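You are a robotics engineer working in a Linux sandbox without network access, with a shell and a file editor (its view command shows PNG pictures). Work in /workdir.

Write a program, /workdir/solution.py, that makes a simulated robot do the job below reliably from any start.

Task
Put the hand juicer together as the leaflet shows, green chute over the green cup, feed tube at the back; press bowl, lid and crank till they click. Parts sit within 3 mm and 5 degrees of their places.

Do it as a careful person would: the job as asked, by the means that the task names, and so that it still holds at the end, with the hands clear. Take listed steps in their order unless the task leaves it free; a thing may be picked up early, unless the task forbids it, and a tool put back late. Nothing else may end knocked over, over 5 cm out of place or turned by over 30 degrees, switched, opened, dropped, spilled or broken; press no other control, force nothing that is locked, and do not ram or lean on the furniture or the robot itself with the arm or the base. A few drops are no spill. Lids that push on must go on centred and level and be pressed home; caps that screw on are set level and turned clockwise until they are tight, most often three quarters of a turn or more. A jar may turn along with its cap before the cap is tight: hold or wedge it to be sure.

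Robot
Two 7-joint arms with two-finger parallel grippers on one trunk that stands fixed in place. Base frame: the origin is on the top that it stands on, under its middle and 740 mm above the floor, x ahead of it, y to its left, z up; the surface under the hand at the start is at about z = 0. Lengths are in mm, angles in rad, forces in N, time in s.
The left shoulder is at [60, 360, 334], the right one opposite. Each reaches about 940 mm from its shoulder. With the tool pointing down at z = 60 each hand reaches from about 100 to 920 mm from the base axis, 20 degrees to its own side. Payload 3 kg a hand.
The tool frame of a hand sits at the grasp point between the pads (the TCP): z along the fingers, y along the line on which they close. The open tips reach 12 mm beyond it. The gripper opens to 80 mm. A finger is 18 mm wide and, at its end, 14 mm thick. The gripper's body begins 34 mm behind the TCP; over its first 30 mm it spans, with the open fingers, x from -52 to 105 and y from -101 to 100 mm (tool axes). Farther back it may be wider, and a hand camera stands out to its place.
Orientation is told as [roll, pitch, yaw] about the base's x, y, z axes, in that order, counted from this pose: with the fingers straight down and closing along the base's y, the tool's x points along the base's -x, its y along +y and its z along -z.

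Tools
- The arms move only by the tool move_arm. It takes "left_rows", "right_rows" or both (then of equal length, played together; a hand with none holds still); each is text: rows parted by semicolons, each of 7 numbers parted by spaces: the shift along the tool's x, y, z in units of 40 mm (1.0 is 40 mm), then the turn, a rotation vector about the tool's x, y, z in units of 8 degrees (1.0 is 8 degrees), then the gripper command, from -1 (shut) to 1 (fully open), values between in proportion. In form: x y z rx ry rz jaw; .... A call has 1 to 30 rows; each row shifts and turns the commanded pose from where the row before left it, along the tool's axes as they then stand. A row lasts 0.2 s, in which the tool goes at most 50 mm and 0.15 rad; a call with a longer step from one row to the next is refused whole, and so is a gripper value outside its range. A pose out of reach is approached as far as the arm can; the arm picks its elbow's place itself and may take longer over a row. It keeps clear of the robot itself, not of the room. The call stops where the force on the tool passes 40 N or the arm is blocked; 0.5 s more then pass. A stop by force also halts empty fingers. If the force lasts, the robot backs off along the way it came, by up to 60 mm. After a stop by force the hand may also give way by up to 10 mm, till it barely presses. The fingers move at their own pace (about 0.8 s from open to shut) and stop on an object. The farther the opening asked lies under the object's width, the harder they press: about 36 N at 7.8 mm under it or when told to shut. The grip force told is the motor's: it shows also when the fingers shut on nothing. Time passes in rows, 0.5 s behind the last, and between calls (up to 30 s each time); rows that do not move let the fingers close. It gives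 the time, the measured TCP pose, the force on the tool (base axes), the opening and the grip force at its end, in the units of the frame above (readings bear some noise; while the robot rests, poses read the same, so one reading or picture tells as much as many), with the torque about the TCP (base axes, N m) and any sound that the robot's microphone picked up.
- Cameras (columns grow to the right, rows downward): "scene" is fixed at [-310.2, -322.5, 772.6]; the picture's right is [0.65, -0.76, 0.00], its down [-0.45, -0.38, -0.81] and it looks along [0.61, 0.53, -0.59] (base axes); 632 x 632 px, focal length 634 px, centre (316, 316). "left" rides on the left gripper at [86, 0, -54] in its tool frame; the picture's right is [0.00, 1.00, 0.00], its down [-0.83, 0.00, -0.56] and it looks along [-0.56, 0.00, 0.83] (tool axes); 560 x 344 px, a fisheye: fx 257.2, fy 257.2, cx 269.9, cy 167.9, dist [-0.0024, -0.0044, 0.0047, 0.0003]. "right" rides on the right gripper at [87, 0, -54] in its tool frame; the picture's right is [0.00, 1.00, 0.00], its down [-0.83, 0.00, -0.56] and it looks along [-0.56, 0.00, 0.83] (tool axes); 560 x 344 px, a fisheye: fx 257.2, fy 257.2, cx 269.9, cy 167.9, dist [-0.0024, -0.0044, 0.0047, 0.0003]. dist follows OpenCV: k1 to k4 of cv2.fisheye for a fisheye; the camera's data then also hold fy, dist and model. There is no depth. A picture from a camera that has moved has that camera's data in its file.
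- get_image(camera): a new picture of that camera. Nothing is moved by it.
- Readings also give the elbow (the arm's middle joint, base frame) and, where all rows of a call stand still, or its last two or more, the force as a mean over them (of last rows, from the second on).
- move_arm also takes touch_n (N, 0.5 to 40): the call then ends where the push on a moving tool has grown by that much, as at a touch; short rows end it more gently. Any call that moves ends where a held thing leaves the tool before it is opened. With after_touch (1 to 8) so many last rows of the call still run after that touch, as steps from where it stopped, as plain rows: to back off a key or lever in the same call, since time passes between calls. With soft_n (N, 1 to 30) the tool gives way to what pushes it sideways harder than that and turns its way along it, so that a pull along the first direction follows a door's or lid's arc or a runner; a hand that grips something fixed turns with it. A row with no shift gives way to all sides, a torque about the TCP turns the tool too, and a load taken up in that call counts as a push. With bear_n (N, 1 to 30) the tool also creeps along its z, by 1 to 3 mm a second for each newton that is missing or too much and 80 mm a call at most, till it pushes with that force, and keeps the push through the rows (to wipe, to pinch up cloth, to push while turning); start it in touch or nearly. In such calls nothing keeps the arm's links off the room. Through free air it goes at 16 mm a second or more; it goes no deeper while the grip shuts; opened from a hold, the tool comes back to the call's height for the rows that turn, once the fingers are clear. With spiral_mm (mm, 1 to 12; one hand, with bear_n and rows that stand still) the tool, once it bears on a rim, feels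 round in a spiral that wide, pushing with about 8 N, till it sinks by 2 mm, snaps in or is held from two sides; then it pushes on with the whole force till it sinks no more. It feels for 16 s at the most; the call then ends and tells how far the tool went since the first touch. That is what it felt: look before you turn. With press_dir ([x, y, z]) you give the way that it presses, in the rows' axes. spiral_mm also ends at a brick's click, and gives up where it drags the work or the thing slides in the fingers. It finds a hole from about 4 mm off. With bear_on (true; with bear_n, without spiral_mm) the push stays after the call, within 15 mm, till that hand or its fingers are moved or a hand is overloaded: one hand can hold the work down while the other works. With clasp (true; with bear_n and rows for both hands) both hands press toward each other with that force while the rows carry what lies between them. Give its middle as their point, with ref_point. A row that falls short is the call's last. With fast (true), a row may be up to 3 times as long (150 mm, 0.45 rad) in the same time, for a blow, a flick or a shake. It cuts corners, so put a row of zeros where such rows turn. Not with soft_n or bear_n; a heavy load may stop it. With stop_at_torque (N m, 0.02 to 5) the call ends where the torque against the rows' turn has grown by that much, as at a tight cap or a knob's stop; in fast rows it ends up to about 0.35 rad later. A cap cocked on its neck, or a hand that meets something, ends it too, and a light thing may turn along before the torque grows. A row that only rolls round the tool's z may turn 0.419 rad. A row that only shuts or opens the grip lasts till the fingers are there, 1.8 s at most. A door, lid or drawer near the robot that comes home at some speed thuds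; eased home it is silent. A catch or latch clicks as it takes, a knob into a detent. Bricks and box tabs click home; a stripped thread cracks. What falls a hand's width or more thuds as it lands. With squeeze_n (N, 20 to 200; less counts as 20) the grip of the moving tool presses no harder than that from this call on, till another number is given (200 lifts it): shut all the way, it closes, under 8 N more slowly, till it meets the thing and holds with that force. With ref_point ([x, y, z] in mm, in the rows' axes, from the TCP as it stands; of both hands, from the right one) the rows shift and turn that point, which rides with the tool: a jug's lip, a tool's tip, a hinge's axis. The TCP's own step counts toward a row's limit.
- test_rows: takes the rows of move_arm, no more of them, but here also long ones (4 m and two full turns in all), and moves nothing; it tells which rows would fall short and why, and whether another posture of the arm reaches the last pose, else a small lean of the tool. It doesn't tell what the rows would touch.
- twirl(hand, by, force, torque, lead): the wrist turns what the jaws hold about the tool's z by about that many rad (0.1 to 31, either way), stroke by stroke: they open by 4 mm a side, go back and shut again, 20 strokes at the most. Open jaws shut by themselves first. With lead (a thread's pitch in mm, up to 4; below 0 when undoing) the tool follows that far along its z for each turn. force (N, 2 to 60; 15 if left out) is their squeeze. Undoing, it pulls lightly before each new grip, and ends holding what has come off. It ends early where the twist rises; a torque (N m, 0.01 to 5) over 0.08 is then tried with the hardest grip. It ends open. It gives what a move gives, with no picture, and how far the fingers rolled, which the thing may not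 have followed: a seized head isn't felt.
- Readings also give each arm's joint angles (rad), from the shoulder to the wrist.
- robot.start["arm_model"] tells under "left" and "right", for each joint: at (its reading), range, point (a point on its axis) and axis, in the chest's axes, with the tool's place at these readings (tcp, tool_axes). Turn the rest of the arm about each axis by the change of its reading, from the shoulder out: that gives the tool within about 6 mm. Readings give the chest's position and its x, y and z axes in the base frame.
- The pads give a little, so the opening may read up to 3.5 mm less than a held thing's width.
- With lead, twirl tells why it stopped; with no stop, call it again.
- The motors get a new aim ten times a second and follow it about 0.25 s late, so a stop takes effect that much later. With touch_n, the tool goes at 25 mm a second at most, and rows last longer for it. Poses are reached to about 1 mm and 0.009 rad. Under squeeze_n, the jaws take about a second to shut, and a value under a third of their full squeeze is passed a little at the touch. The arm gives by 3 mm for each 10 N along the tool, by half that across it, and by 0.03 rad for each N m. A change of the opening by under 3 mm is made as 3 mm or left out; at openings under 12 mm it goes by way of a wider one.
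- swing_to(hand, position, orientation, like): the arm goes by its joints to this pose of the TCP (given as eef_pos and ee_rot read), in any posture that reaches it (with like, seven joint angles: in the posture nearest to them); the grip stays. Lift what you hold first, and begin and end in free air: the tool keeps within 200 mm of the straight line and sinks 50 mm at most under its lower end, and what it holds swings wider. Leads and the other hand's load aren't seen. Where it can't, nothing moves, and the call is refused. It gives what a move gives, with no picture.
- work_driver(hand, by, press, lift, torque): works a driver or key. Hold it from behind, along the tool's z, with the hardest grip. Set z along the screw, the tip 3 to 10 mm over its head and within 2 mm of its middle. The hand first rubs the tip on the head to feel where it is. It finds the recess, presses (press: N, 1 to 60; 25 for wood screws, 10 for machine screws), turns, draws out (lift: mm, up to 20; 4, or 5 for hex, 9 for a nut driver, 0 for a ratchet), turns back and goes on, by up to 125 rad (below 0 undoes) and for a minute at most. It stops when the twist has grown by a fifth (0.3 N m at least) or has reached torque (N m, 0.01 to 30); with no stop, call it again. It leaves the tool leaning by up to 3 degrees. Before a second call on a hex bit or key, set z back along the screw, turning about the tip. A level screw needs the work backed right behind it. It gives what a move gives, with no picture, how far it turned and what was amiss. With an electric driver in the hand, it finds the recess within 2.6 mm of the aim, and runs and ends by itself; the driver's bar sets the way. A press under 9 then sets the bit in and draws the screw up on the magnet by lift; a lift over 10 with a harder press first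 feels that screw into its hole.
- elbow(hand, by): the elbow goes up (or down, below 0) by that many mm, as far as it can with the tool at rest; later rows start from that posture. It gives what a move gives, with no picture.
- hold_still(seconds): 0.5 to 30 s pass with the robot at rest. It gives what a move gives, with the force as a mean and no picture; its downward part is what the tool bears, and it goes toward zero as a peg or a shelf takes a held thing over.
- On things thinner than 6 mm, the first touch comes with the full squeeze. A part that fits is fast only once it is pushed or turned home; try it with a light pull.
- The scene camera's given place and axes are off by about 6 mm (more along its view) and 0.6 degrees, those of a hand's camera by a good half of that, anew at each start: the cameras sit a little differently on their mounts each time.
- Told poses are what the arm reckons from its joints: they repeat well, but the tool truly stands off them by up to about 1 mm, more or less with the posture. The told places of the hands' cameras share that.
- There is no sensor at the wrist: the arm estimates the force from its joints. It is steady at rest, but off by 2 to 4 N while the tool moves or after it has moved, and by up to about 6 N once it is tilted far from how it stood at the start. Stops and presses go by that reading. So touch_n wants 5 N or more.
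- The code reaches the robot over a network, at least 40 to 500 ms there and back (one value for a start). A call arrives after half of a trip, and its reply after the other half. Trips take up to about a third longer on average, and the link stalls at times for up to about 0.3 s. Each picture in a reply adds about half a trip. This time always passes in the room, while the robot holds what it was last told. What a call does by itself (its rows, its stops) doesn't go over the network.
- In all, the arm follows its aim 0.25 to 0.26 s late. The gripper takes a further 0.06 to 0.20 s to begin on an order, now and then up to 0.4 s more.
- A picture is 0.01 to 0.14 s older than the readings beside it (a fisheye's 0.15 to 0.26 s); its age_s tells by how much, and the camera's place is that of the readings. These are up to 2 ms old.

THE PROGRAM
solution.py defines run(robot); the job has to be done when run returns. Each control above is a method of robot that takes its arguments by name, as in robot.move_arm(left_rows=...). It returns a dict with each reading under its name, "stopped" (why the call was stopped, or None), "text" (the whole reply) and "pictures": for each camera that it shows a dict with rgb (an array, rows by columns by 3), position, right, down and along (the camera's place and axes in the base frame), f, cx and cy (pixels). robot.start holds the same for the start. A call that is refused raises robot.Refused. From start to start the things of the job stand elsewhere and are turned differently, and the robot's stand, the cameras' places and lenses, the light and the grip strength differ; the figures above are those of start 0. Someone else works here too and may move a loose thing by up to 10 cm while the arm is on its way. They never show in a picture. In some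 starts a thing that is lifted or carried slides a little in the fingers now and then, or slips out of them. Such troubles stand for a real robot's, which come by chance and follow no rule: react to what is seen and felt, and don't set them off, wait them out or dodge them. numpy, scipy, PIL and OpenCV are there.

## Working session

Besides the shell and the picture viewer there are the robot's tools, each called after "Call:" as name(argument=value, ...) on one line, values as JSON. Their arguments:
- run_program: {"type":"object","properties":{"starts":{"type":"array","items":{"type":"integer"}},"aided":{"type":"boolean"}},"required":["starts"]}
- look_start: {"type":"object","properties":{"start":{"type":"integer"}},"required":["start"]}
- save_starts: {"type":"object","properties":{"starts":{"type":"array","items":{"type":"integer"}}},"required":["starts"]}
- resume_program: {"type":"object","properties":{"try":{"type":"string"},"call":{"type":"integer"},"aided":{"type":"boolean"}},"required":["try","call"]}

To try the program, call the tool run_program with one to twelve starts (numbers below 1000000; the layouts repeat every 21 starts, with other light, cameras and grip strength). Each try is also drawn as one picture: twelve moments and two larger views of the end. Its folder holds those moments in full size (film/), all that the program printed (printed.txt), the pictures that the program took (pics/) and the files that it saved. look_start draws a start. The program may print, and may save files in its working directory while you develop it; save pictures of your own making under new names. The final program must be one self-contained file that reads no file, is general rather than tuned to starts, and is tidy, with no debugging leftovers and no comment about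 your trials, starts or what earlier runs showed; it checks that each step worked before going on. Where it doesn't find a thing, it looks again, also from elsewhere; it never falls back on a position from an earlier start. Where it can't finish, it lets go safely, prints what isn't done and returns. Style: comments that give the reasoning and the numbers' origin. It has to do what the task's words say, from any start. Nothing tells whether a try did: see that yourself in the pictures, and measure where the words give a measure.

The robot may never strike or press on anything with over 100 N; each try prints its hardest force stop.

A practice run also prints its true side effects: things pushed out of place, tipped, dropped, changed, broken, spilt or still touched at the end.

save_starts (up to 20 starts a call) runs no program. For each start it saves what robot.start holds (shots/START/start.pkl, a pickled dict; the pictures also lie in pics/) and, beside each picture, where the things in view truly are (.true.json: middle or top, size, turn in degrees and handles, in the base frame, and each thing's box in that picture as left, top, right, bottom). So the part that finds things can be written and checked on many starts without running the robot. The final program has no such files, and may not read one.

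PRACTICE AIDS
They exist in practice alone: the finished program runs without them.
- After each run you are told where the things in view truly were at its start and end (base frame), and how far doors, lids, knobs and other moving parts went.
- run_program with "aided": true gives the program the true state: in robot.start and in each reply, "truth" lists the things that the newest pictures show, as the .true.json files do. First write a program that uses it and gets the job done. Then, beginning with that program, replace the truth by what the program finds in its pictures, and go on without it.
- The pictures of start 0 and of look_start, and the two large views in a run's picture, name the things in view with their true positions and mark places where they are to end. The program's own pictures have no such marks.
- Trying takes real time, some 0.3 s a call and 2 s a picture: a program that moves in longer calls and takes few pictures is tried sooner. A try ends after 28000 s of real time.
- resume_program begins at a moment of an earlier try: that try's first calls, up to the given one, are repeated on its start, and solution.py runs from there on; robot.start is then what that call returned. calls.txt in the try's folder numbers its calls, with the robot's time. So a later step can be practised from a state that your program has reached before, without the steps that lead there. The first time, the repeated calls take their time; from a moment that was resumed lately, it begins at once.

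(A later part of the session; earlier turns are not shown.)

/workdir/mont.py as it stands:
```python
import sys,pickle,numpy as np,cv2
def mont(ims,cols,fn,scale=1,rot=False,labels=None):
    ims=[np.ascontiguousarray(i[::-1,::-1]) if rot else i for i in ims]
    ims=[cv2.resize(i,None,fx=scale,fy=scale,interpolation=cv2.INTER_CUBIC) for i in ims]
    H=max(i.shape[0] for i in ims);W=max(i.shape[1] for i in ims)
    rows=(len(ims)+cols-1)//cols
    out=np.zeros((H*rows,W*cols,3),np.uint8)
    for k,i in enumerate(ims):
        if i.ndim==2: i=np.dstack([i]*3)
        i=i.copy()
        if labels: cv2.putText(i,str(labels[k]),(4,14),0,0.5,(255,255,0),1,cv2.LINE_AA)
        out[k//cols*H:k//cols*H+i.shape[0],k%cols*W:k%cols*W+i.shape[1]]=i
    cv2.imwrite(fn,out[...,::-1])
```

```bash
cd /workdir; python3 sm.py 34
```

```text
034_start126: <#31 79.9   swung> | clear#82 [crank to 511 337 2]L4relay 0.4/0.3 SLID[22](0.23>0.52 #2) | clear c#138 R 0.0/0.0 m0.33(v25) hand[27]0.49 | green c#166 R 0.0/0.0 | sieve#195 R 0.3/0.3 | ring#225 R 0.0/0.0 !!the ring lies otherwise than it seemed | ring#235 R 0.3/0.3 m0.34(v42) m0.34(v43) | inspect#262 | bowl#278 L 0.0/0.0 snap | cage#325 R 0.6/0.6 | straine#358 t R 0.3/0.3 <#375 74.0   ['right hand out of reach,']> !!the hand didn't get down to the strainer | straine#375 t R 0.5/0.6 | auger#415 R 0.0/0.0 | washer#440 R 0.0/0.0 SLID[73](0.23>0.61 #1) HERR[-0.8, 4.7, -1.1] HERR[-1.2, 4.6, -0.9] HERR[-0.7, 3.6, -0.2] | lid#489 L 0.3/0.3 snap | pusher#542 R 0.0/0.0 | crank#570 R1 0.3/0.0 snap | inspect#610 sits[97,0.49 {REFUSED #624 swing_to 266 252 232 } {end t779 real 999 swings 132}
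034_start131: <#31 80.1   swung> | clear#82 | clear c#82 R 0.0/0.0 | green c#108 R 0.0/0.0 | sieve#133 R 0.3/0.3 <#137 72.6   swung> <#138 72.6   swung> <#139 72.6   swung> | ring#165 R 0.0/0.0 | inspect#190 | bowl#206 L 0.0/0.0 snap | cage#254 R 0.0/0.0 <#273 3.5   ['right hand out of reach,']> | straine#287 R 0.0/0.0 | auger#313 R 0.0/0.0 | washer#336 R 0.3/0.3 | lid#359 R 0.0/0.0 snap | pusher#396 R 0.3/0.3 | crank#422 R1 0.0/0.0 {unpeg tilt -0.070 blue 0.115} MISS[1.9, -0.4, -0.5, 1.0] snap | inspect#464 {end t654 real 827 swings 81}
034_start132: <#31 80.0   swung> | clear#82 [stand to 327 400 0]R 0.3/0.3 {REFUSED #87 swing_to 289 400 192 } m0.26(v18) m0.28(v19) | clear c#102 t L1 0.8/0.8 MISS[2.5, -1.3, 0.1] | green c#135 R 0.0/0.0 | sieve#165 t t L 0.6/0.6 | ring#217 L 0.3/0.3 | inspect#240 | bowl#256 L 0.6/0.6 {REFUSED #289 swing_to 326 398 174 } snap | cage#296 L 0.6/0.6 | straine#323 L 0.6/0.6 | auger#349 R 0.3/0.3 | washer#380 R 0.3/0.3 SLID[65](0.21>0.39 #2) HERR[0.7, 0.3, -4.3] R 0.6/0.6 hand[66]0.40 HERR[0.7, 1.2, -3.9] | lid#410 L 0.6/0.6 fit_[70]0.48 fit_[71]0.46 !!the stand isn't where it was L 0.6/0.6 {refind stand [74, 75] True 326 397 1 tilt 0.0 err -1.4 -2.4 1.0 y0.4 m0.00/0.82 1s} | lid#456 L 0.6/0.6 {REFUSED #492 swing_to 327 398 220 } snap | pusher#499 R 0.3/0.3 | crank#526 R1 0.0/0.0 m0.35(v87) m0.31(v88) {unpeg tilt -0.000 blue 0.129} SLID[90](0.35>0.49 #3) snap | inspect#566 {REFUSED #576 swing_to 303 318 230 } <#577 79.7   ['right hand out of reach,']> {REFUSED #581 swing_to 168 352 230 } <#582 79.7   ['right hand out of reach,']> {end t946 real 1107 swings 101}
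034_start135: | clear#83 | clear c#83 R 0.3/0.3 | green c#108 R 0.0/0.0 | sieve#134 t t t L 0.6/0.6 {REFUSED #157 swing_to 141 -252 126 } m0.32(v29) SLID[30](0.59>0.67 #1) HERR[-3.6, -1.7, 0.5] HERR[-4.8, -1.8, 0.7] | ring#182 L 0.0/0.0 SLID[36](0.19>0.51 #1) sits[37]0.29 !!NOT SITTING !!the ring doesn't seem to sit in its place | ring#215 R 0.0/0.0 m0.31(v38) !!the ring lies otherwise than it seemed | ring#228 sits[39,0.41 !!NOT SITTING R 0.2/0.0 | inspect#265 | bowl#281 R 0.0/0.0 snap | cage#320 R 0.0/0.0 | straine#347 R 0.0/0.0 | auger#375 R 0.6/0.6 | washer#402 {no plan} [crank to 391 238 7]R2 0.1/0.1 SLID[73](0.49>0.58 #1) | washer#431 R 0.3/0.3 | lid#457 R 0.3/0.3 m0.33(v81) m0.34(v82) snap | pusher#497 R 0.0/0.0 | crank#526 R2relay 0.1/0.1 hand[95]0.41 MISS[1.9, -0.4, -0.5, 1.0] snap | inspect#596 {end t829 real 984 swings 118}
034_start136: | clear#82 | clear c#82 R 0.3/0.3 {REFUSED #98 swing_to 345 399 188 } | green c#110 R 0.0/0.0 | sieve#137 R 0.3/0.3 {REFUSED #153 swing_to 348 400 159 } | ring#166 R 0.0/0.0 | inspect#191 {REFUSED #206 swing_to 249 335 193 } <#207 79.9   ['right hand out of reach,']> | bowl#209 L 0.6/0.6 snap | cage#255 L 1.1/1.1 | straine#290 R 0.3/0.3 | auger#325 R 0.0/0.0 | washer#351 R 0.0/0.0 SLID[64](0.27>0.57 #3) | lid#398 L 0.6/0.6 fit_[72]0.46 fit_[73]0.36 !!the stand isn't where it was L 0.6/0.6 <#439 79.9   swung> {refind stand [76, 77] True 330 315 -1 tilt 0.0 err -1.4 0.1 -0.5 y0.0 m0.00/0.82 1s} | lid#445 L 0.6/0.6 HERR[-0.4, 2.2, 5.6] snap | pusher#501 R 0.0/0.0 | crank#526 R1 0.1/0.0 {unpeg tilt -0.073 blue 0.125} snap | inspect#568 {REFUSED #574 swing_to 236 217 233 } {REFUSED #584 swing_to 249 335 230 } <#585 79.4   ['right hand out of reach,']> sits[99,0.00 !!NOT SITTING {REFUSED #593 swing_to 249 335 260 } <#594 79.4   ['right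 hand out of reach,']> {refind sieve [101, 102] True 542 332 29 tilt 2.1 err 188.8 -68.3 -38.7 m0.45/0.55 14s} | clear c#596 {REFUSED #602 swing_to 248 335 230 } <#603 79.4   ['right hand out of reach,']> sits[103,0.00 !!NOT SITTING L 0.6/0.6 m0.27(v105) {refind clear cup [105] True 342 400 8 tilt 0.0 err -3.9 -1.1 -3.8 m0.29/0.38 0s} m0.29(v105) {refind clear cup [105] True 342 400 8 tilt 0.0 err -4.0 -1.2 -3.8 m0.29/0.38 0s} !!the clear cup isn't where it was {refind clear cup [106, 107] False 1s} {refind clear cup [124, 125] True 347 400 61 tilt 3.1 err 0.8 -0.6 -3.3 m0.27/0.35 45s} | clear c#705 {no plan} L2relay 0.5/0.0 m0.16(v127) !!the clear cup lies otherwise than it seemed | clear c#722 sits[128,0.42 !!NOT SITTING L 0.6/0.6 m0.27(v130) m0.32(v131) !!the grip on the clear cup failed | clear c#747 L 0.8/0.8 m0.11(v132) {refind clear cup [132] True 415 294 36 tilt 1.9 err 44.2 -107.8 -10.5 m0.27/0.62 5s} !!the clear cup has moved | clear c#756 {no plan} !!there is no way to take the clear cup {refind clear cup [133, 134] False 19s} {refind clear cup [151, 152] True 549 159 30 tilt 1.5 err 177.6 -242.6 -7.0 m0.31/0.41 61s} | clear c#841 {no plan} R 0.5/1.1 m0.09(v154) {refind clear cup [154] True 527 118 61 tilt 2.8 err 179.1 -291.4 -1.0 m0.35/0.48 6s} !!the clear cup has moved | clear c#853 {no plan} !!there is no way to take the clear cup {refind clear cup [155, 156] True 436 -62 30 tilt 1.5 err 115.9 -462.7 -4.8 m0.37/0.50 11s} | clear c#867 L 0.4/1.1 m0.13(v158) {refind clear cup [158] True 388 -47 23 tilt 1.5 err 41.7 -421.8 -11.9 m0.28/0.51 7s} !!the clear cup has moved | clear c#880 L 0.4/1.1 m0.08(v160) {refind clear cup [160] True 378 -39 19 tilt 0.7 err 32.6 -456.4 0.9 m0.26/0.46 6s} !!the clear cup has moved | clear c#891 L1 0.5/0.8 m0.06(v162) {refind clear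 cup [162] True 419 73 47 tilt 1.9 err 48.4 -329.0 0.3 m0.25/0.50 5s} !!the clear cup has moved | clear c#905 R2relay 0.1/1.1 m0.06(v164) {refind clear cup [164] True 435 161 24 tilt 1.3 err 64.1 -240.9 -6.5 m0.31/0.51 4s} !!the clear cup has moved | clear c#923 R2relay 0.1/1.1 m0.29(v166) !!the clear cup lies otherwise than it seemed | clear c#941 L1 0.3/1.1 m0.03(v168) {refind clear cup [168] True 531 222 49 tilt 3.0 err 183.5 -174.9 -14.2 m0.24/0.36 5s} !!the clear cup has moved | clear c#959 {no plan} !!there is no way to take the clear cup !!the clear cup has been tried too often {end t1301 real 1447 swings 188}
034_start144: found green cup 357 -204 1 err 1.3 -4.1 0.7 found ring 480 111 21 err 2.0 -4.1 2.5 | clear#83 | clear c#83 R 0.3/0.3 | green c#108 R 0.3/0.3 | sieve#134 R 0.0/0.0 | ring#162 R 0.0/0.0 | inspect#187 | bowl#203 R 0.0/0.0 snap | cage#237 R 0.0/0.0 <#246 19.2   ['right hand out of reach,']> !!the hand didn't get down to the cage | cage#246 t R 0.3/0.3 <#258 19.2   ['right hand out of reach,']> !!the hand didn't get down to the cage | cage#258 t R 0.5/0.5 !!the hand didn't get down to the cage | cage#276 t t t R 0.8/0.8 <#296 3.1   ['right hand out of reach,']> SLID[52](0.37>0.49 #1) SLID[55](0.37>0.46 #1) hand[56]0.43 hand[57]0.45 HERR[-1.8, 1.0, 3.6] hand[58]0.43 hand[59]0.48 hand[60]0.44 hand[61]0.45 hand[62]0.45 hand[63]0.45 hand[64]0.48 !!the cage doesn't go down into its place R 0.8/0.8 | cage#388 t t R 0.5/0.6 !!the hand didn't get down to the cage | cage#405 t t t R 0.8/0.8 <#426 2.1   ['right hand out of reach,']> | straine#437 R 0.3/0.3 | auger#466 L 0.0/0.0 m0.35(v80) SLID[82](0.53>0.63 #1) | washer#498 L 0.0/0.0 SLID[88](0.50>0.63 #1) | lid#530 R 0.0/0.0 m0.03(v90) {refind lid [90] True 406 346 0 tilt 0.0 err 0.9 -1.7 0.0 y60.0 m0.28/0.44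 1s} !!the lid has moved | lid#543 R 0.0/0.0 m0.30(v91) {refind lid [91] True 406 348 1 tilt 0.0 err 0.9 -0.4 0.4 y-1.7 m0.42/0.66 1s} snap | pusher#584 R 0.0/0.0 | crank#613 {no plan} !!there is no way to take the crank {refind crank [102, 103] True 435 -36 3 tilt 0.2 err 0.5 -2.8 1.8 m0.47/0.58 20s} | crank#623 {no plan} !!there is no way to take the crank {refind crank [104, 105] True 434 -36 3 tilt 0.2 err 0.1 -2.8 1.6 m0.46/0.57 19s} | crank#631 {no plan} !!there is no way to take the crank {refind crank [106, 107] True 435 -36 2 tilt 0.2 err 0.3 -2.9 1.6 m0.46/0.56 21s} | crank#639 {no plan} !!there is no way to take the crank {refind crank [108, 109] True 434 -36 2 tilt 0.2 err 0.3 -2.5 0.9 m0.47/0.58 24s} | crank#647 {no plan} !!there is no way to take the crank {refind crank [110, 111] True 434 -35 3 tilt 0.2 err 0.1 -2.7 2.0 m0.46/0.56 21s} | crank#655 {no plan} !!there is no way to take the crank {refind crank [112, 113] True 434 -36 3 tilt 0.2 err 0.4 -2.8 1.6 m0.46/0.57 21s} | crank#663 {no plan} !!there is no way to take the crank {refind crank [114, 115] True 435 -36 2 tilt 0.2 err 0.6 -2.7 1.4 m0.47/0.57 23s} | crank#671 {no plan} !!there is no way to take the crank {refind crank [116, 117] True 435 -36 1 tilt 0.2 err 0.8 -2.6 0.3 m0.46/0.57 21s} | crank#679 {no plan} !!there is no way to take the crank {refind crank [118, 119] True 435 -36 3 tilt 0.2 err 0.2 -2.7 2.1 m0.46/0.57 22s} | crank#687 {no plan} !!there is no way to take the crank {refind crank [120, 121] True 434 -36 3 tilt 0.2 err 0.3 -2.8 1.5 m0.46/0.57 22s} | crank#695 {no plan} !!there is no way to take the crank {refind crank [122, 123] True 434 -36 3 tilt 0.2 err 0.2 -2.6 1.6 m0.45/0.55 17s} | crank#703 {no plan} !!there is no way to take the crank {refind crank [124, 125] True 435 -36 3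 tilt 0.2 err 0.1 -3.0 2.3 m0.46/0.56 17s} | crank#711 {no plan} !!there is no way to take the crank {refind crank [126, 127] True 434 -36 4 tilt 0.2 err 0.1 -2.6 2.3 m0.47/0.57 17s} | crank#719 {no plan} !!there is no way to take the crank {refind crank [128, 129] True 435 -36 3 tilt 0.2 err 0.1 -2.8 2.5 m0.46/0.56 17s} | crank#727 {no plan} !!there is no way to take the crank {refind crank [130, 131] True 434 -36 3 tilt 0.2 err 0.3 -2.8 1.5 m0.46/0.57 17s} | crank#735 {no plan} !!there is no way to take the crank !!the crank has been tried too often {end t1181 real 1540 swings 130}
```

```bash
cd /workdir; grep -n "== inspect call 568" -A22 runs/034_start136/log.txt | cut -c1-190; python3 ov.py 34:136 97,98,99,100 1.2
```

```text
392:== inspect call 568 t705 real 905
393-      REFUSED #574 swing_to 236 217 233 it found no way there; nothing moved
394-    fit fit_near [97, 98] score 0.61 shown 0.85 step 0.0 0.7 0.4 / 0.3 -0.1 -0.3
395-    fit fit_near [97, 98] score 0.61 shown 0.76 step -0.0 0.0 0.3 / 0.3 -0.1 -0.0
396-    fit sits [97, 98] score 0.63 shown 0.96 step -0.2 0.4 0.4 / -0.0 0.1 -0.0
397-    TRUE miss -0.7 -0.2 0.1  stand err 1.7 -1.4 0.3 y-0.1
398-      REFUSED #584 swing_to 249 335 230 it found no way there; nothing moved
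399-      #585 t722 r {} pos 307.3 315.5 242.9 F -1.0 -0.4 -0.1 w 79.4   ['right hand out of reach, approached as far as the arm can']
400-    fit fit_near [99, 100] score 0.59 shown 0.96 step 0.4 -0.7 0.6 / 0.2 -0.3 0.1
401-    fit fit_near [99, 100] score 0.59 shown 0.96 step 0.0 0.0 0.6 / 0.2 -0.3 -0.0
402-    fit sits [99, 100] score 0.00 shown 0.00 step 0.0 0.0 0.0 / 0.0 0.0 0.0
403-  !! NOT SITTING
404-    TRUE miss -0.3 0.0 0.1  stand err 0.9 -1.7 0.6 y-0.0
405-      REFUSED #593 swing_to 249 335 260 it found no way there; nothing moved
406-      #594 t730 r {} pos 306.3 315.9 260.3 F -0.1 -1.4 0.9 w 79.4   ['right hand out of reach, approached as far as the arm can']
407-  refind sieve [101, 102] True 542 332 29 tilt 2.1 err 188.8 -68.3 -38.7 m0.45/0.55 14s
408-== clear cup call 596 t731 real 940
409-      REFUSED #602 swing_to 248 335 230 it found no way there; nothing moved
410-      #603 t750 r {} pos 305.2 316.0 230.3 F -1.3 -1.3 -0.4 w 79.4   ['right hand out of reach, approached as far as the arm can']
411-    fit fit_near [103, 104] score 0.58 shown 0.95 step -0.2 -0.0 0.8 / 0.2 -0.2 0.0
412-    fit sits [103, 104] score 0.00 shown 0.00 step 0.0 0.0 0.0 / 0.0 0.0 0.0
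413-  !! NOT SITTING
414-    TRUE miss -1.3 -0.2 0.1  stand err 0.9 -1.5 0.8 y-0.0
```

View /workdir/tmp/o.png

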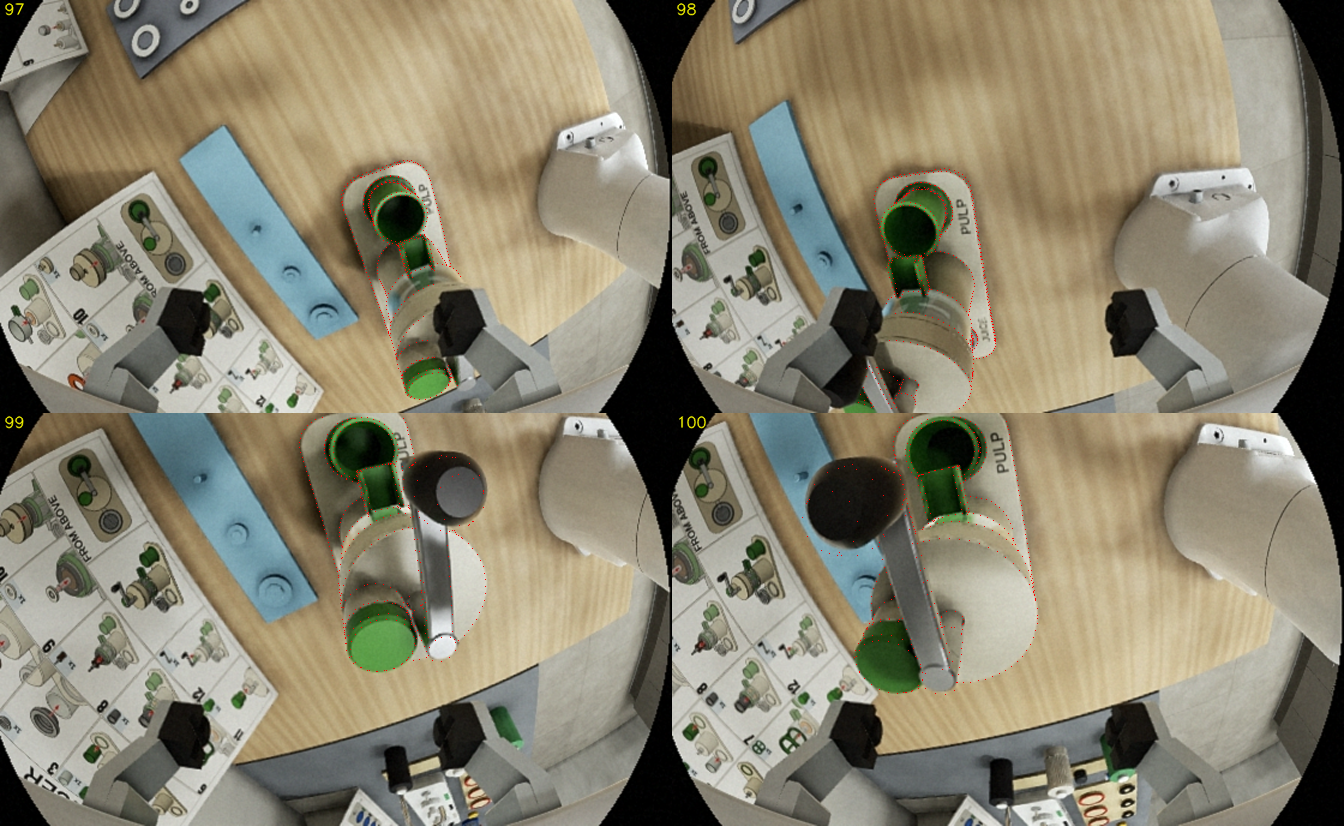

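```bash
cd /workdir; cat src/d_view.py | sed -n 14,309p
```

```text
# ---------------------------------------------------------------------------------------------
# Pictures

# Brightness and two colour differences: clear plastic differs from the wood mostly in colour.
OPPONENT = np.array([[1 / 3, 1 / 3, 1 / 3], [0.7, -0.7, 0], [0.45, 0.45, -0.9]], np.float32)
# Beyond this many px from the middle the fisheye's picture fades to black.
LENS_RADIUS = 268
# The slope (share of the brightness per px) at which an edge counts half; the grain gives a third of it.
HALF_EDGE = 0.02


def sample(image, pixels):
    """Bilinear samples of an image at pixel places of any shape."""
    flat = pixels.reshape(-1, 2).astype(np.float32)
    rows = np.resize(flat, (len(flat) // 1024 + 1, 1024, 2))
    values = cv2.remap(image, rows, None, cv2.INTER_LINEAR)
    return values.reshape(-1, *image.shape[2:])[:len(flat)].reshape(*pixels.shape[:-1], *image.shape[2:])


def disc(radius):
    return cv2.getStructuringElement(cv2.MORPH_ELLIPSE, (2 * radius + 1, 2 * radius + 1))


class Mount:
    """Where a hand's camera sits: as told, and the correction that its own pictures call for."""

    def __init__(self):
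        self.readings = []
        self.fix = np.eye(4)
        # By how much the light and the camera shift all TONES.
        self.cast = np.zeros(3, np.float32)

    def learn(self, tool, camera):
        self.readings.append(inverse(tool) @ camera)
        mean = np.mean(self.readings, 0)
        self.told = pose(mean[:3, 3], rotvec(mean))

    def calibrate(self, views):
        """Moves the camera till the finger pads lie where they show, in views with one opening.
        Returns whether the pads were found."""
        # The brightest of all pictures wipes out the room and leaves the black pads.
        merged = View({**views[0].picture, "rgb": np.max([view.rgb for view in views], 0)}, self, 0)
        merged.hand = []
        half = np.mean([view.width for view in views]) / 2
        pads = Wire(*[[(x, side * (half + y), z) for x, y, z in PAD_CORNERS] for side in (-1, 1)])
        fit = Fit([merged], pads, np.eye(4), [3, 3, 4, 0.004, 0.004, 0.005], self.told @ self.fix, carried=True)
        if fit.score > 0.55:
            self.fix = inverse(self.told) @ inverse(fit.frame) @ self.told @ self.fix
        return fit.score > 0.55


class View:
    """One picture of a hand's camera, with the geometry to look things up in it."""

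    def __init__(self, picture, mount, width):
        self.picture, self.rgb = picture, picture["rgb"]
        self.mount, self.width = mount, width
        axes = np.array([picture["right"], picture["down"], picture["along"]]).T
        self.told = pose(picture["position"], Rotation.from_matrix(axes).as_rotvec())
        self.focal, self.centre = float(picture["f"]), np.array([picture["cx"], picture["cy"]], np.float32)
        self.lens = [*map(float, picture["dist"][::-1]), 1.0]
        self.hand = finger_boxes(width) + BODY_BOXES[:2]
        # The shape and pose of what the hand holds, once they are known.
        self.load = []
        # 0 along the edges that are known to belong to other things than the one that is looked for.
        self.unclaimed = np.ones(self.rgb.shape[:2], np.float32)
        self.smooth = cv2.GaussianBlur(self.rgb.astype(np.float32), (0, 0), 0.7)

    @cached_property
    def slopes(self):
        """Slopes count relative to the brightness round about, so that edges in shadow count as much."""
        level = cv2.GaussianBlur(self.smooth.mean(2), (0, 0), 5)[..., None] + 40
        return [np.gradient(self.smooth @ OPPONENT.T, axis=axis) / level for axis in (1, 0)]

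    @cached_property
    def grain(self):
        """The edges' directions as doubled angles, so that those of a texture cancel out. They are
        blurred over about 2 mm on the table, half the step of a search."""
        by_x, by_y = self.slopes
        doubled = np.dstack([(by_y ** 2 - by_x ** 2).sum(2), -2 * (by_x * by_y).sum(2)])
        doubled /= (by_x ** 2 + by_y ** 2).sum(2, keepdims=True) + HALF_EDGE ** 2
        return cv2.GaussianBlur(doubled * self.unclaimed[..., None], (0, 0), 1.6 * self.focal / max(self.told[2, 3], 200))

    @cached_property
    def tones(self):
        # 8 is added since the grain would rule the colour of what is nearly black.
        red, green, blue = np.moveaxis(self.smooth + 8, 2, 0)
        return np.log(np.dstack([(red + green + blue) / 3, red / green, blue / green]))

    def share_of(self, colour):
        """The share of the picture that has one of the TONES."""
        middle, width = TONES[colour]
        return (length((self.tones - self.mount.cast - middle) / width) < 2).mean()

    def without(self, things):
        """The same view, but that nothing will be matched to the edges of some things."""
        rest, claimed = copy.copy(self), np.zeros_like(self.unclaimed)
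        for shape, frame in things:
            columns, rows = np.rint(Trace(self, shape, frame, 1).pixels).astype(int).T
            claimed[rows, columns] = 1
        rest.unclaimed = 1 - cv2.dilate(claimed, disc(2))
        vars(rest).pop("grain", None)
        return rest

    @property
    def camera(self):
        return self.told @ self.mount.fix

    @property
    def tool(self):
        """The tool's pose. The camera's told pose is free of the noise that the tool's reading bears."""
        return self.told @ inverse(self.mount.told)

    def project(self, points):
        into = inverse(self.camera).astype(np.float32)
        local = np.asarray(points, np.float32) @ into[:3, :3].T + into[:3, 3]
        off_axis = np.hypot(local[..., 0], local[..., 1]) + 1e-6
        angle = np.arctan2(off_axis, local[..., 2])
        bent = self.focal * angle * np.polyval(np.float32(self.lens), angle * angle)
        return self.centre + local[..., :2] * (bent / off_axis)[..., None]

    def rays(self, pixels):
        offset = (pixels - self.centre) / self.focal
        angle = bent = length(offset)
        for _ in range(3):
            angle = bent / np.polyval(self.lens, angle * angle)
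        local = np.concatenate([unit(offset) * np.sin(angle)[..., None], np.cos(angle)[..., None]], -1)
        return local @ self.camera[:3, :3].T

    def frames(self, pixels, border=3):
        """Which pixel places lie in the lit part of the picture."""
        size = np.array(self.rgb.shape[1::-1])
        inside = ((pixels > border) & (pixels < size - 1 - border)).all(-1)
        return inside & (length(pixels - size / 2) < LENS_RADIUS)

    def behind_hand(self, points, margin):
        into = inverse(self.tool)
        points, eye = apply(into, points), apply(into, self.camera[:3, 3])
        return sum((box.blocks(points, eye, -margin) for box in self.hand), np.zeros(len(points))) > 0

    def shows(self, points, others=()):
        """Which points are in the picture and hidden neither by the hand nor by the other things."""
        shown = self.frames(self.project(points)) & ~self.behind_hand(points, 1.5)
        eye = self.camera[:3, 3]
        for shape, frame in [*others, *self.load]:
            if shown.any():
                into = inverse(frame)
                local, local_eye = apply(into, points[shown]), apply(into, eye)
                if length(np.cross(unit(local - local_eye), shape.middle - local_eye)).min() < shape.reach:
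                    shown[shown] = ~shape.hides(local, local_eye)
        return shown


# ---------------------------------------------------------------------------------------------
# Fitting shapes to pictures

# A shape's edges err together (light, rounded corners), so this many samples count as one measurement.
SAMPLES_PER_MEASURE = 6


class Trace:
    """A shape's visible edges in one view, and how edge-like the picture is along each one's normal."""

    def __init__(self, view, shape, frame, reach, others=()):
        eye = view.camera[:3, 3]
        points, tangents, against = shape.outline(apply(inverse(frame), eye))
        points, tangents = apply(frame, points), tangents @ frame[:3, :3].T
        self.whole = len(points)
        shown = view.shows(points, others)
        self.points, tangents, self.against = points[shown], tangents[shown], against[shown]
        self.pixels = view.project(self.points)
        along = view.project(self.points + tangents) - self.pixels
        self.weights = np.minimum(length(along) * EDGE_STEP / 3, 1) * np.where(self.against, 1, 0.6)
        along = unit(along)
        self.normals = along[:, ::-1] * (1, -1)
        # px along the normal for each mm that a point moves in space
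        across = unit(np.cross(self.points - eye, tangents))
        self.levers = across * ((view.project(self.points + across) - self.pixels) * self.normals).sum(1)[:, None]
        self.offsets = spread(-reach, reach, 0.5)
        places = self.pixels[:, None] + self.offsets[:, None] * self.normals[:, None]
        by_x, by_y = (sample(slope, places) for slope in view.slopes)
        crossing, running = (length(by_x * way[:, None, :1] + by_y * way[:, None, 1:])
                             for way in (self.normals, along))
        self.slope = crossing
        self.strength = sample(view.unclaimed, places) * crossing ** 2 / (crossing ** 2 + 4 * running ** 2 + HALF_EDGE ** 2)

    def peaks(self):
        """Where along the normals the edges lie (px, between samples), and how strong they are."""
        before, here, after = self.slope[:, :-2], self.slope[:, 1:-1], self.slope[:, 2:]
        is_peak = (here > before) & (here >= after)
        between = 0.25 * (after - before) / np.where(is_peak, 2 * here - before - after, 1)
        return self.offsets[1:-1] + between * is_peak, self.strength[:, 1:-1] * is_peak

    def ridges(self, blur):
        """The peaks as a profile again, each spread over about blur px."""
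        places, strengths = self.peaks()
        best = np.zeros_like(self.slope)
        span = int(4 * blur) + 1
        padded_places, padded = (np.pad(a, ((0, 0), (span + 1, span + 1))) for a in (places, strengths))
        for start in range(2 * span + 1):
            window = slice(start, start + best.shape[1])
            bell = np.exp(-0.5 * ((padded_places[:, window] - self.offsets) / blur) ** 2)
            best = np.maximum(best, padded[:, window] * bell)
        return best

    def pull(self, moved, blur):
        """For edges moved by so many px: where the picture wants them, and how firmly (0 to 1)."""
        places, strengths = self.peaks()
        votes = strengths * np.exp(-0.5 * ((places - moved[:, None]) / blur) ** 2)
        total = votes.sum(1) + 1e-9
        return (votes * places).sum(1) / total, total / (total + 0.25)

    def by_motion(self, frame):
        """px for each mm and rad that the thing moves along and about the axes of frame."""
        arms = np.cross(self.points - frame[:3, 3], self.levers)
        return np.hstack([self.levers @ frame[:3, :3], arms @ frame[:3, :3]])

    def support(self):
        return (self.weights * self.ridges(0.9)[:, len(self.offsets) // 2]).sum()


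def settle(traces, jacobians, errors, sigmas, blurs):
    """The step of the unknowns that brings the traced edges onto the pictures' edges, and its
    covariance. errors tells how far the unknowns already are from what is expected of them."""
    step = np.zeros(len(sigmas))
    for blur in blurs:
        normal, right = np.diag(sigmas ** -2.0), -errors / sigmas ** 2
        for trace, jacobian in zip(traces, jacobians):
            wanted, firmness = trace.pull(jacobian @ step, blur)
            weighted = jacobian.T * (trace.weights * firmness / (SAMPLES_PER_MEASURE * 0.5 ** 2))
            normal += weighted @ jacobian
            right += weighted @ wanted
        step = np.linalg.solve(normal, right)
    return step, np.linalg.inv(normal)


def moved_by(frame, axes, step):
    """frame after a step (shift and turn) along and about the given axes."""
    return axes @ pose(step[:3], step[3:]) @ inverse(axes) @ frame


class Fit:
    """The pose of a shape that suits some views best, near an expected pose.

    sigmas are the doubts about that pose along and about the given axes (by default its own).
    With carried, the poses are in the tool's frame. score is the share of the visible edges that the
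    pictures bear out, last_score the same for the last picture alone, and shown the share of the edges
    that the best view has sight of."""

    def __init__(self, views, shape, frame, sigmas, axes=None, others=(), carried=False):
        sigmas = np.array(sigmas, float)
        axes = frame if axes is None else axes
        bases = [view.tool if carried else np.eye(4) for view in views]

        def trace_all(step, reach):
            placed = moved_by(frame, axes, step)
            pivot = shifted(axes, axes[:3, :3] @ step[:3])
            traces = [Trace(view, shape, base @ placed, reach, others) for view, base in zip(views, bases)]
            return traces, [trace.by_motion(base @ pivot) for trace, base in zip(traces, bases)]

        step = self.search(trace_all, sigmas)
        for blurs in ((1.5, 1.2, 1.0, 1.0), (1.0, 0.8, 0.7, 0.7)):
            more, self.covariance = settle(*trace_all(step, 4), step, sigmas, blurs)
            step = step + more
        traces = trace_all(step, 3)[0]
        self.step, self.frame = step, moved_by(frame, axes, step)
        self.shown = max(len(trace.points) / max(trace.whole, 1) for trace in traces)
        supports, weights = np.transpose([(trace.support(), trace.weights.sum()) for trace in traces])
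        self.score, self.last_score = supports.sum() / max(weights.sum(), 20), supports[-1] / max(weights[-1], 20)

    @staticmethod
    def search(trace_all, sigmas):
        """The best of many random steps, drawn ever closer round the best ones so far. Plain descent
        would catch on the wrong edge of a thin wall."""
        traces, jacobians = trace_all(np.zeros(6), 1)
        jacobian = np.vstack(jacobians)
        if not len(jacobian):
            return np.zeros(6)
        reach = np.clip(np.ceil(2.5 * np.percentile(length(jacobian * sigmas), 80)), 4, 40)
        traces = trace_all(np.zeros(6), reach)[0]
        weights = np.concatenate([trace.weights for trace in traces])
        some = slice(None, None, len(weights) // 400 + 1)
        ridges = np.vstack([trace.ridges(1.1) for trace in traces])[some] * weights[some, None]
        ridges[:, [0, -1]] = 0
        random = np.random.default_rng(0)
        best = np.zeros((1, 6))
        for scale in (1.3, 0.5, 0.25, 0.12, 0.06):
            steps = np.vstack([best, random.choice(best, 1200) + random.normal(size=(1200, 6)) * sigmas * scale])
            columns = np.clip(np.rint(2 * (steps @ jacobian[some].T + reach)), 0, ridges.shape[1] - 1).astype(int)
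            scores = ridges[np.arange(len(ridges)), columns].sum(1) / weights[some].sum()
            best = steps[np.argsort(0.002 * ((steps / sigmas) ** 2).sum(1) - scores)[:12]]
        return best[0]
```

```bash
cd /workdir; grep -n "== lid call 410" -A30 runs/034_start132/log.txt | grep -E "fit_near|held|!!" | cut -c1-150;  grep -n "== lid call 398" -A30 runs/034_start136/log.txt | grep -E "fit_near|held|!!" | cut -c1-150; python3 ov.py 34:132 70,71 1.2; cp tmp/o.png tmp/o1.png; python3 ov.py 34:144 102,103 1.2; python3 - <<'E'
import cv2,numpy as np
cv2.imwrite('/workdir/tmp/o.png',np.vstack([cv2.imread('/workdir/tmp/%s.png'%k) for k in ('o1','o')]))
E
```

```text
232-    held err -0.2 -0.8 -0.0 y0.3 stand err 0.6 0.0 0.2 y-0.6
233-    fit fit_near [70] score 0.48 shown 0.07 step 0.7 -2.7 -0.2 / 0.0 -0.0 0.7
234-    fit fit_near [70] score 0.48 shown 0.08 step 1.0 -3.0 -0.2 / -0.0 -0.0 1.0
235-    fit fit_near [70] score 0.11 shown 0.23 step 11.9 -5.9 -0.0 / -0.0 0.0 2.3
236-    fit fit_near [70] score 0.30 shown 0.06 step -1.1 1.0 0.0 / -0.0 -0.0 0.0
237-    fit fit_near [70] score 0.16 shown 0.50 step 2.2 13.2 0.3 / 0.0 0.0 -1.0
238-    fit fit_near [70] score 0.24 shown 0.07 step 1.3 -1.9 -0.1 / 0.0 -0.0 -4.1
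239-    fit fit_near [70] score 0.31 shown 0.10 step -6.6 -7.9 -0.2 / 0.0 0.0 1.7
240-    fit fit_near [70] score 0.28 shown 0.04 step 0.9 -11.8 -0.0 / 0.0 0.0 -1.5
243-    held err 0.2 -0.5 0.7 y0.4 stand err 0.6 0.0 0.2 y-0.6
244-    fit fit_near [71] score 0.46 shown 0.06 step -0.4 -2.8 -0.0 / 0.0 -0.0 -0.4
245-    fit fit_near [71] score 0.46 shown 0.06 step -0.4 -3.1 -0.0 / 0.0 -0.0 -0.5
246-    fit fit_near [71] score 0.23 shown 0.11 step -4.5 7.3 0.0 / -0.0 -0.0 -0.0
247-    fit fit_near [71] score 0.21 shown 0.15 step -5.2 6.0 0.0 / -0.0 -0.0 -0.0
248-    fit fit_near [71] score 0.24 shown 0.11 step 7.4 -1.7 0.1 / 0.0 0.0 0.0
249-    fit fit_near [71] score 0.00 shown 0.00 step 0.0 0.0 0.0 / 0.0 0.0 0.0
250-    fit fit_near [71] score 0.24 shown 0.07 step 3.8 -10.5 0.0 / 0.0 0.0 -3.5
251-    fit fit_near [71] score 0.19 shown 0.03 step 5.5 -3.9 -0.0 / 0.0 0.0 1.3
252-  !! the stand isn't where it was
277-    held err 0.5 0.1 0.0 y0.1 stand err 1.5 -1.7 0.0 y0.1
278-    fit fit_near [72] score 0.46 shown 0.06 step -0.4 -2.7 -0.1 / 0.0 -0.0 0.0
279-    fit fit_near [72] score 0.46 shown 0.06 step -0.5 -2.8 -0.0 / 0.0 -0.0 0.0
280-    fit fit_near [72] score 0.13 shown 0.22 step 12.7 1.5 0.0 / -0.0 -0.0 -1.5
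281-    fit fit_near [72] score 0.17 shown 0.38 step 1.8 14.1 0.1 / 0.0 0.0 0.9
282-    fit fit_near [72] score 0.19 shown 0.05 step 5.2 -3.9 -0.0 / 0.0 0.0 -0.3
283-    fit fit_near [72] score 0.21 shown 0.05 step 1.3 5.5 0.0 / -0.0 0.0 0.0
284-    fit fit_near [72] score 0.32 shown 0.02 step -6.1 6.8 -0.0 / 0.0 0.0 -2.6
285-    fit fit_near [72] score 0.18 shown 0.20 step -11.2 -2.6 -0.2 / -0.0 -0.0 -3.9
288-    held err 0.4 -0.4 0.5 y0.1 stand err 1.5 -1.7 0.0 y0.1
289-    fit fit_near [73] score 0.36 shown 0.08 step -0.0 -1.1 -0.0 / 0.0 0.0 -0.0
290-    fit fit_near [73] score 0.36 shown 0.08 step 0.8 -1.5 -0.0 / 0.0 0.0 -0.3
291-    fit fit_near [73] score 0.34 shown 0.09 step -4.2 -14.6 -0.0 / 0.0 -0.0 -0.1
292-    fit fit_near [73] score 0.23 shown 0.14 step -3.9 -4.3 0.0 / -0.0 -0.0 0.0
293-    fit fit_near [73] score 0.26 shown 0.16 step 11.0 -4.0 -0.0 / 0.0 0.0 0.0
294-    fit fit_near [73] score 0.39 shown 0.09 step 1.6 12.5 -0.1 / -0.0 0.0 -1.8
295-    fit fit_near [73] score 0.25 shown 0.11 step 1.3 -6.3 0.0 / 0.0 0.0 0.0
296-    fit fit_near [73] score 0.19 shown 0.16 step -0.2 3.5 -0.0 / 0.0 -0.0 1.6
297-  !! the stand isn't where it was
```

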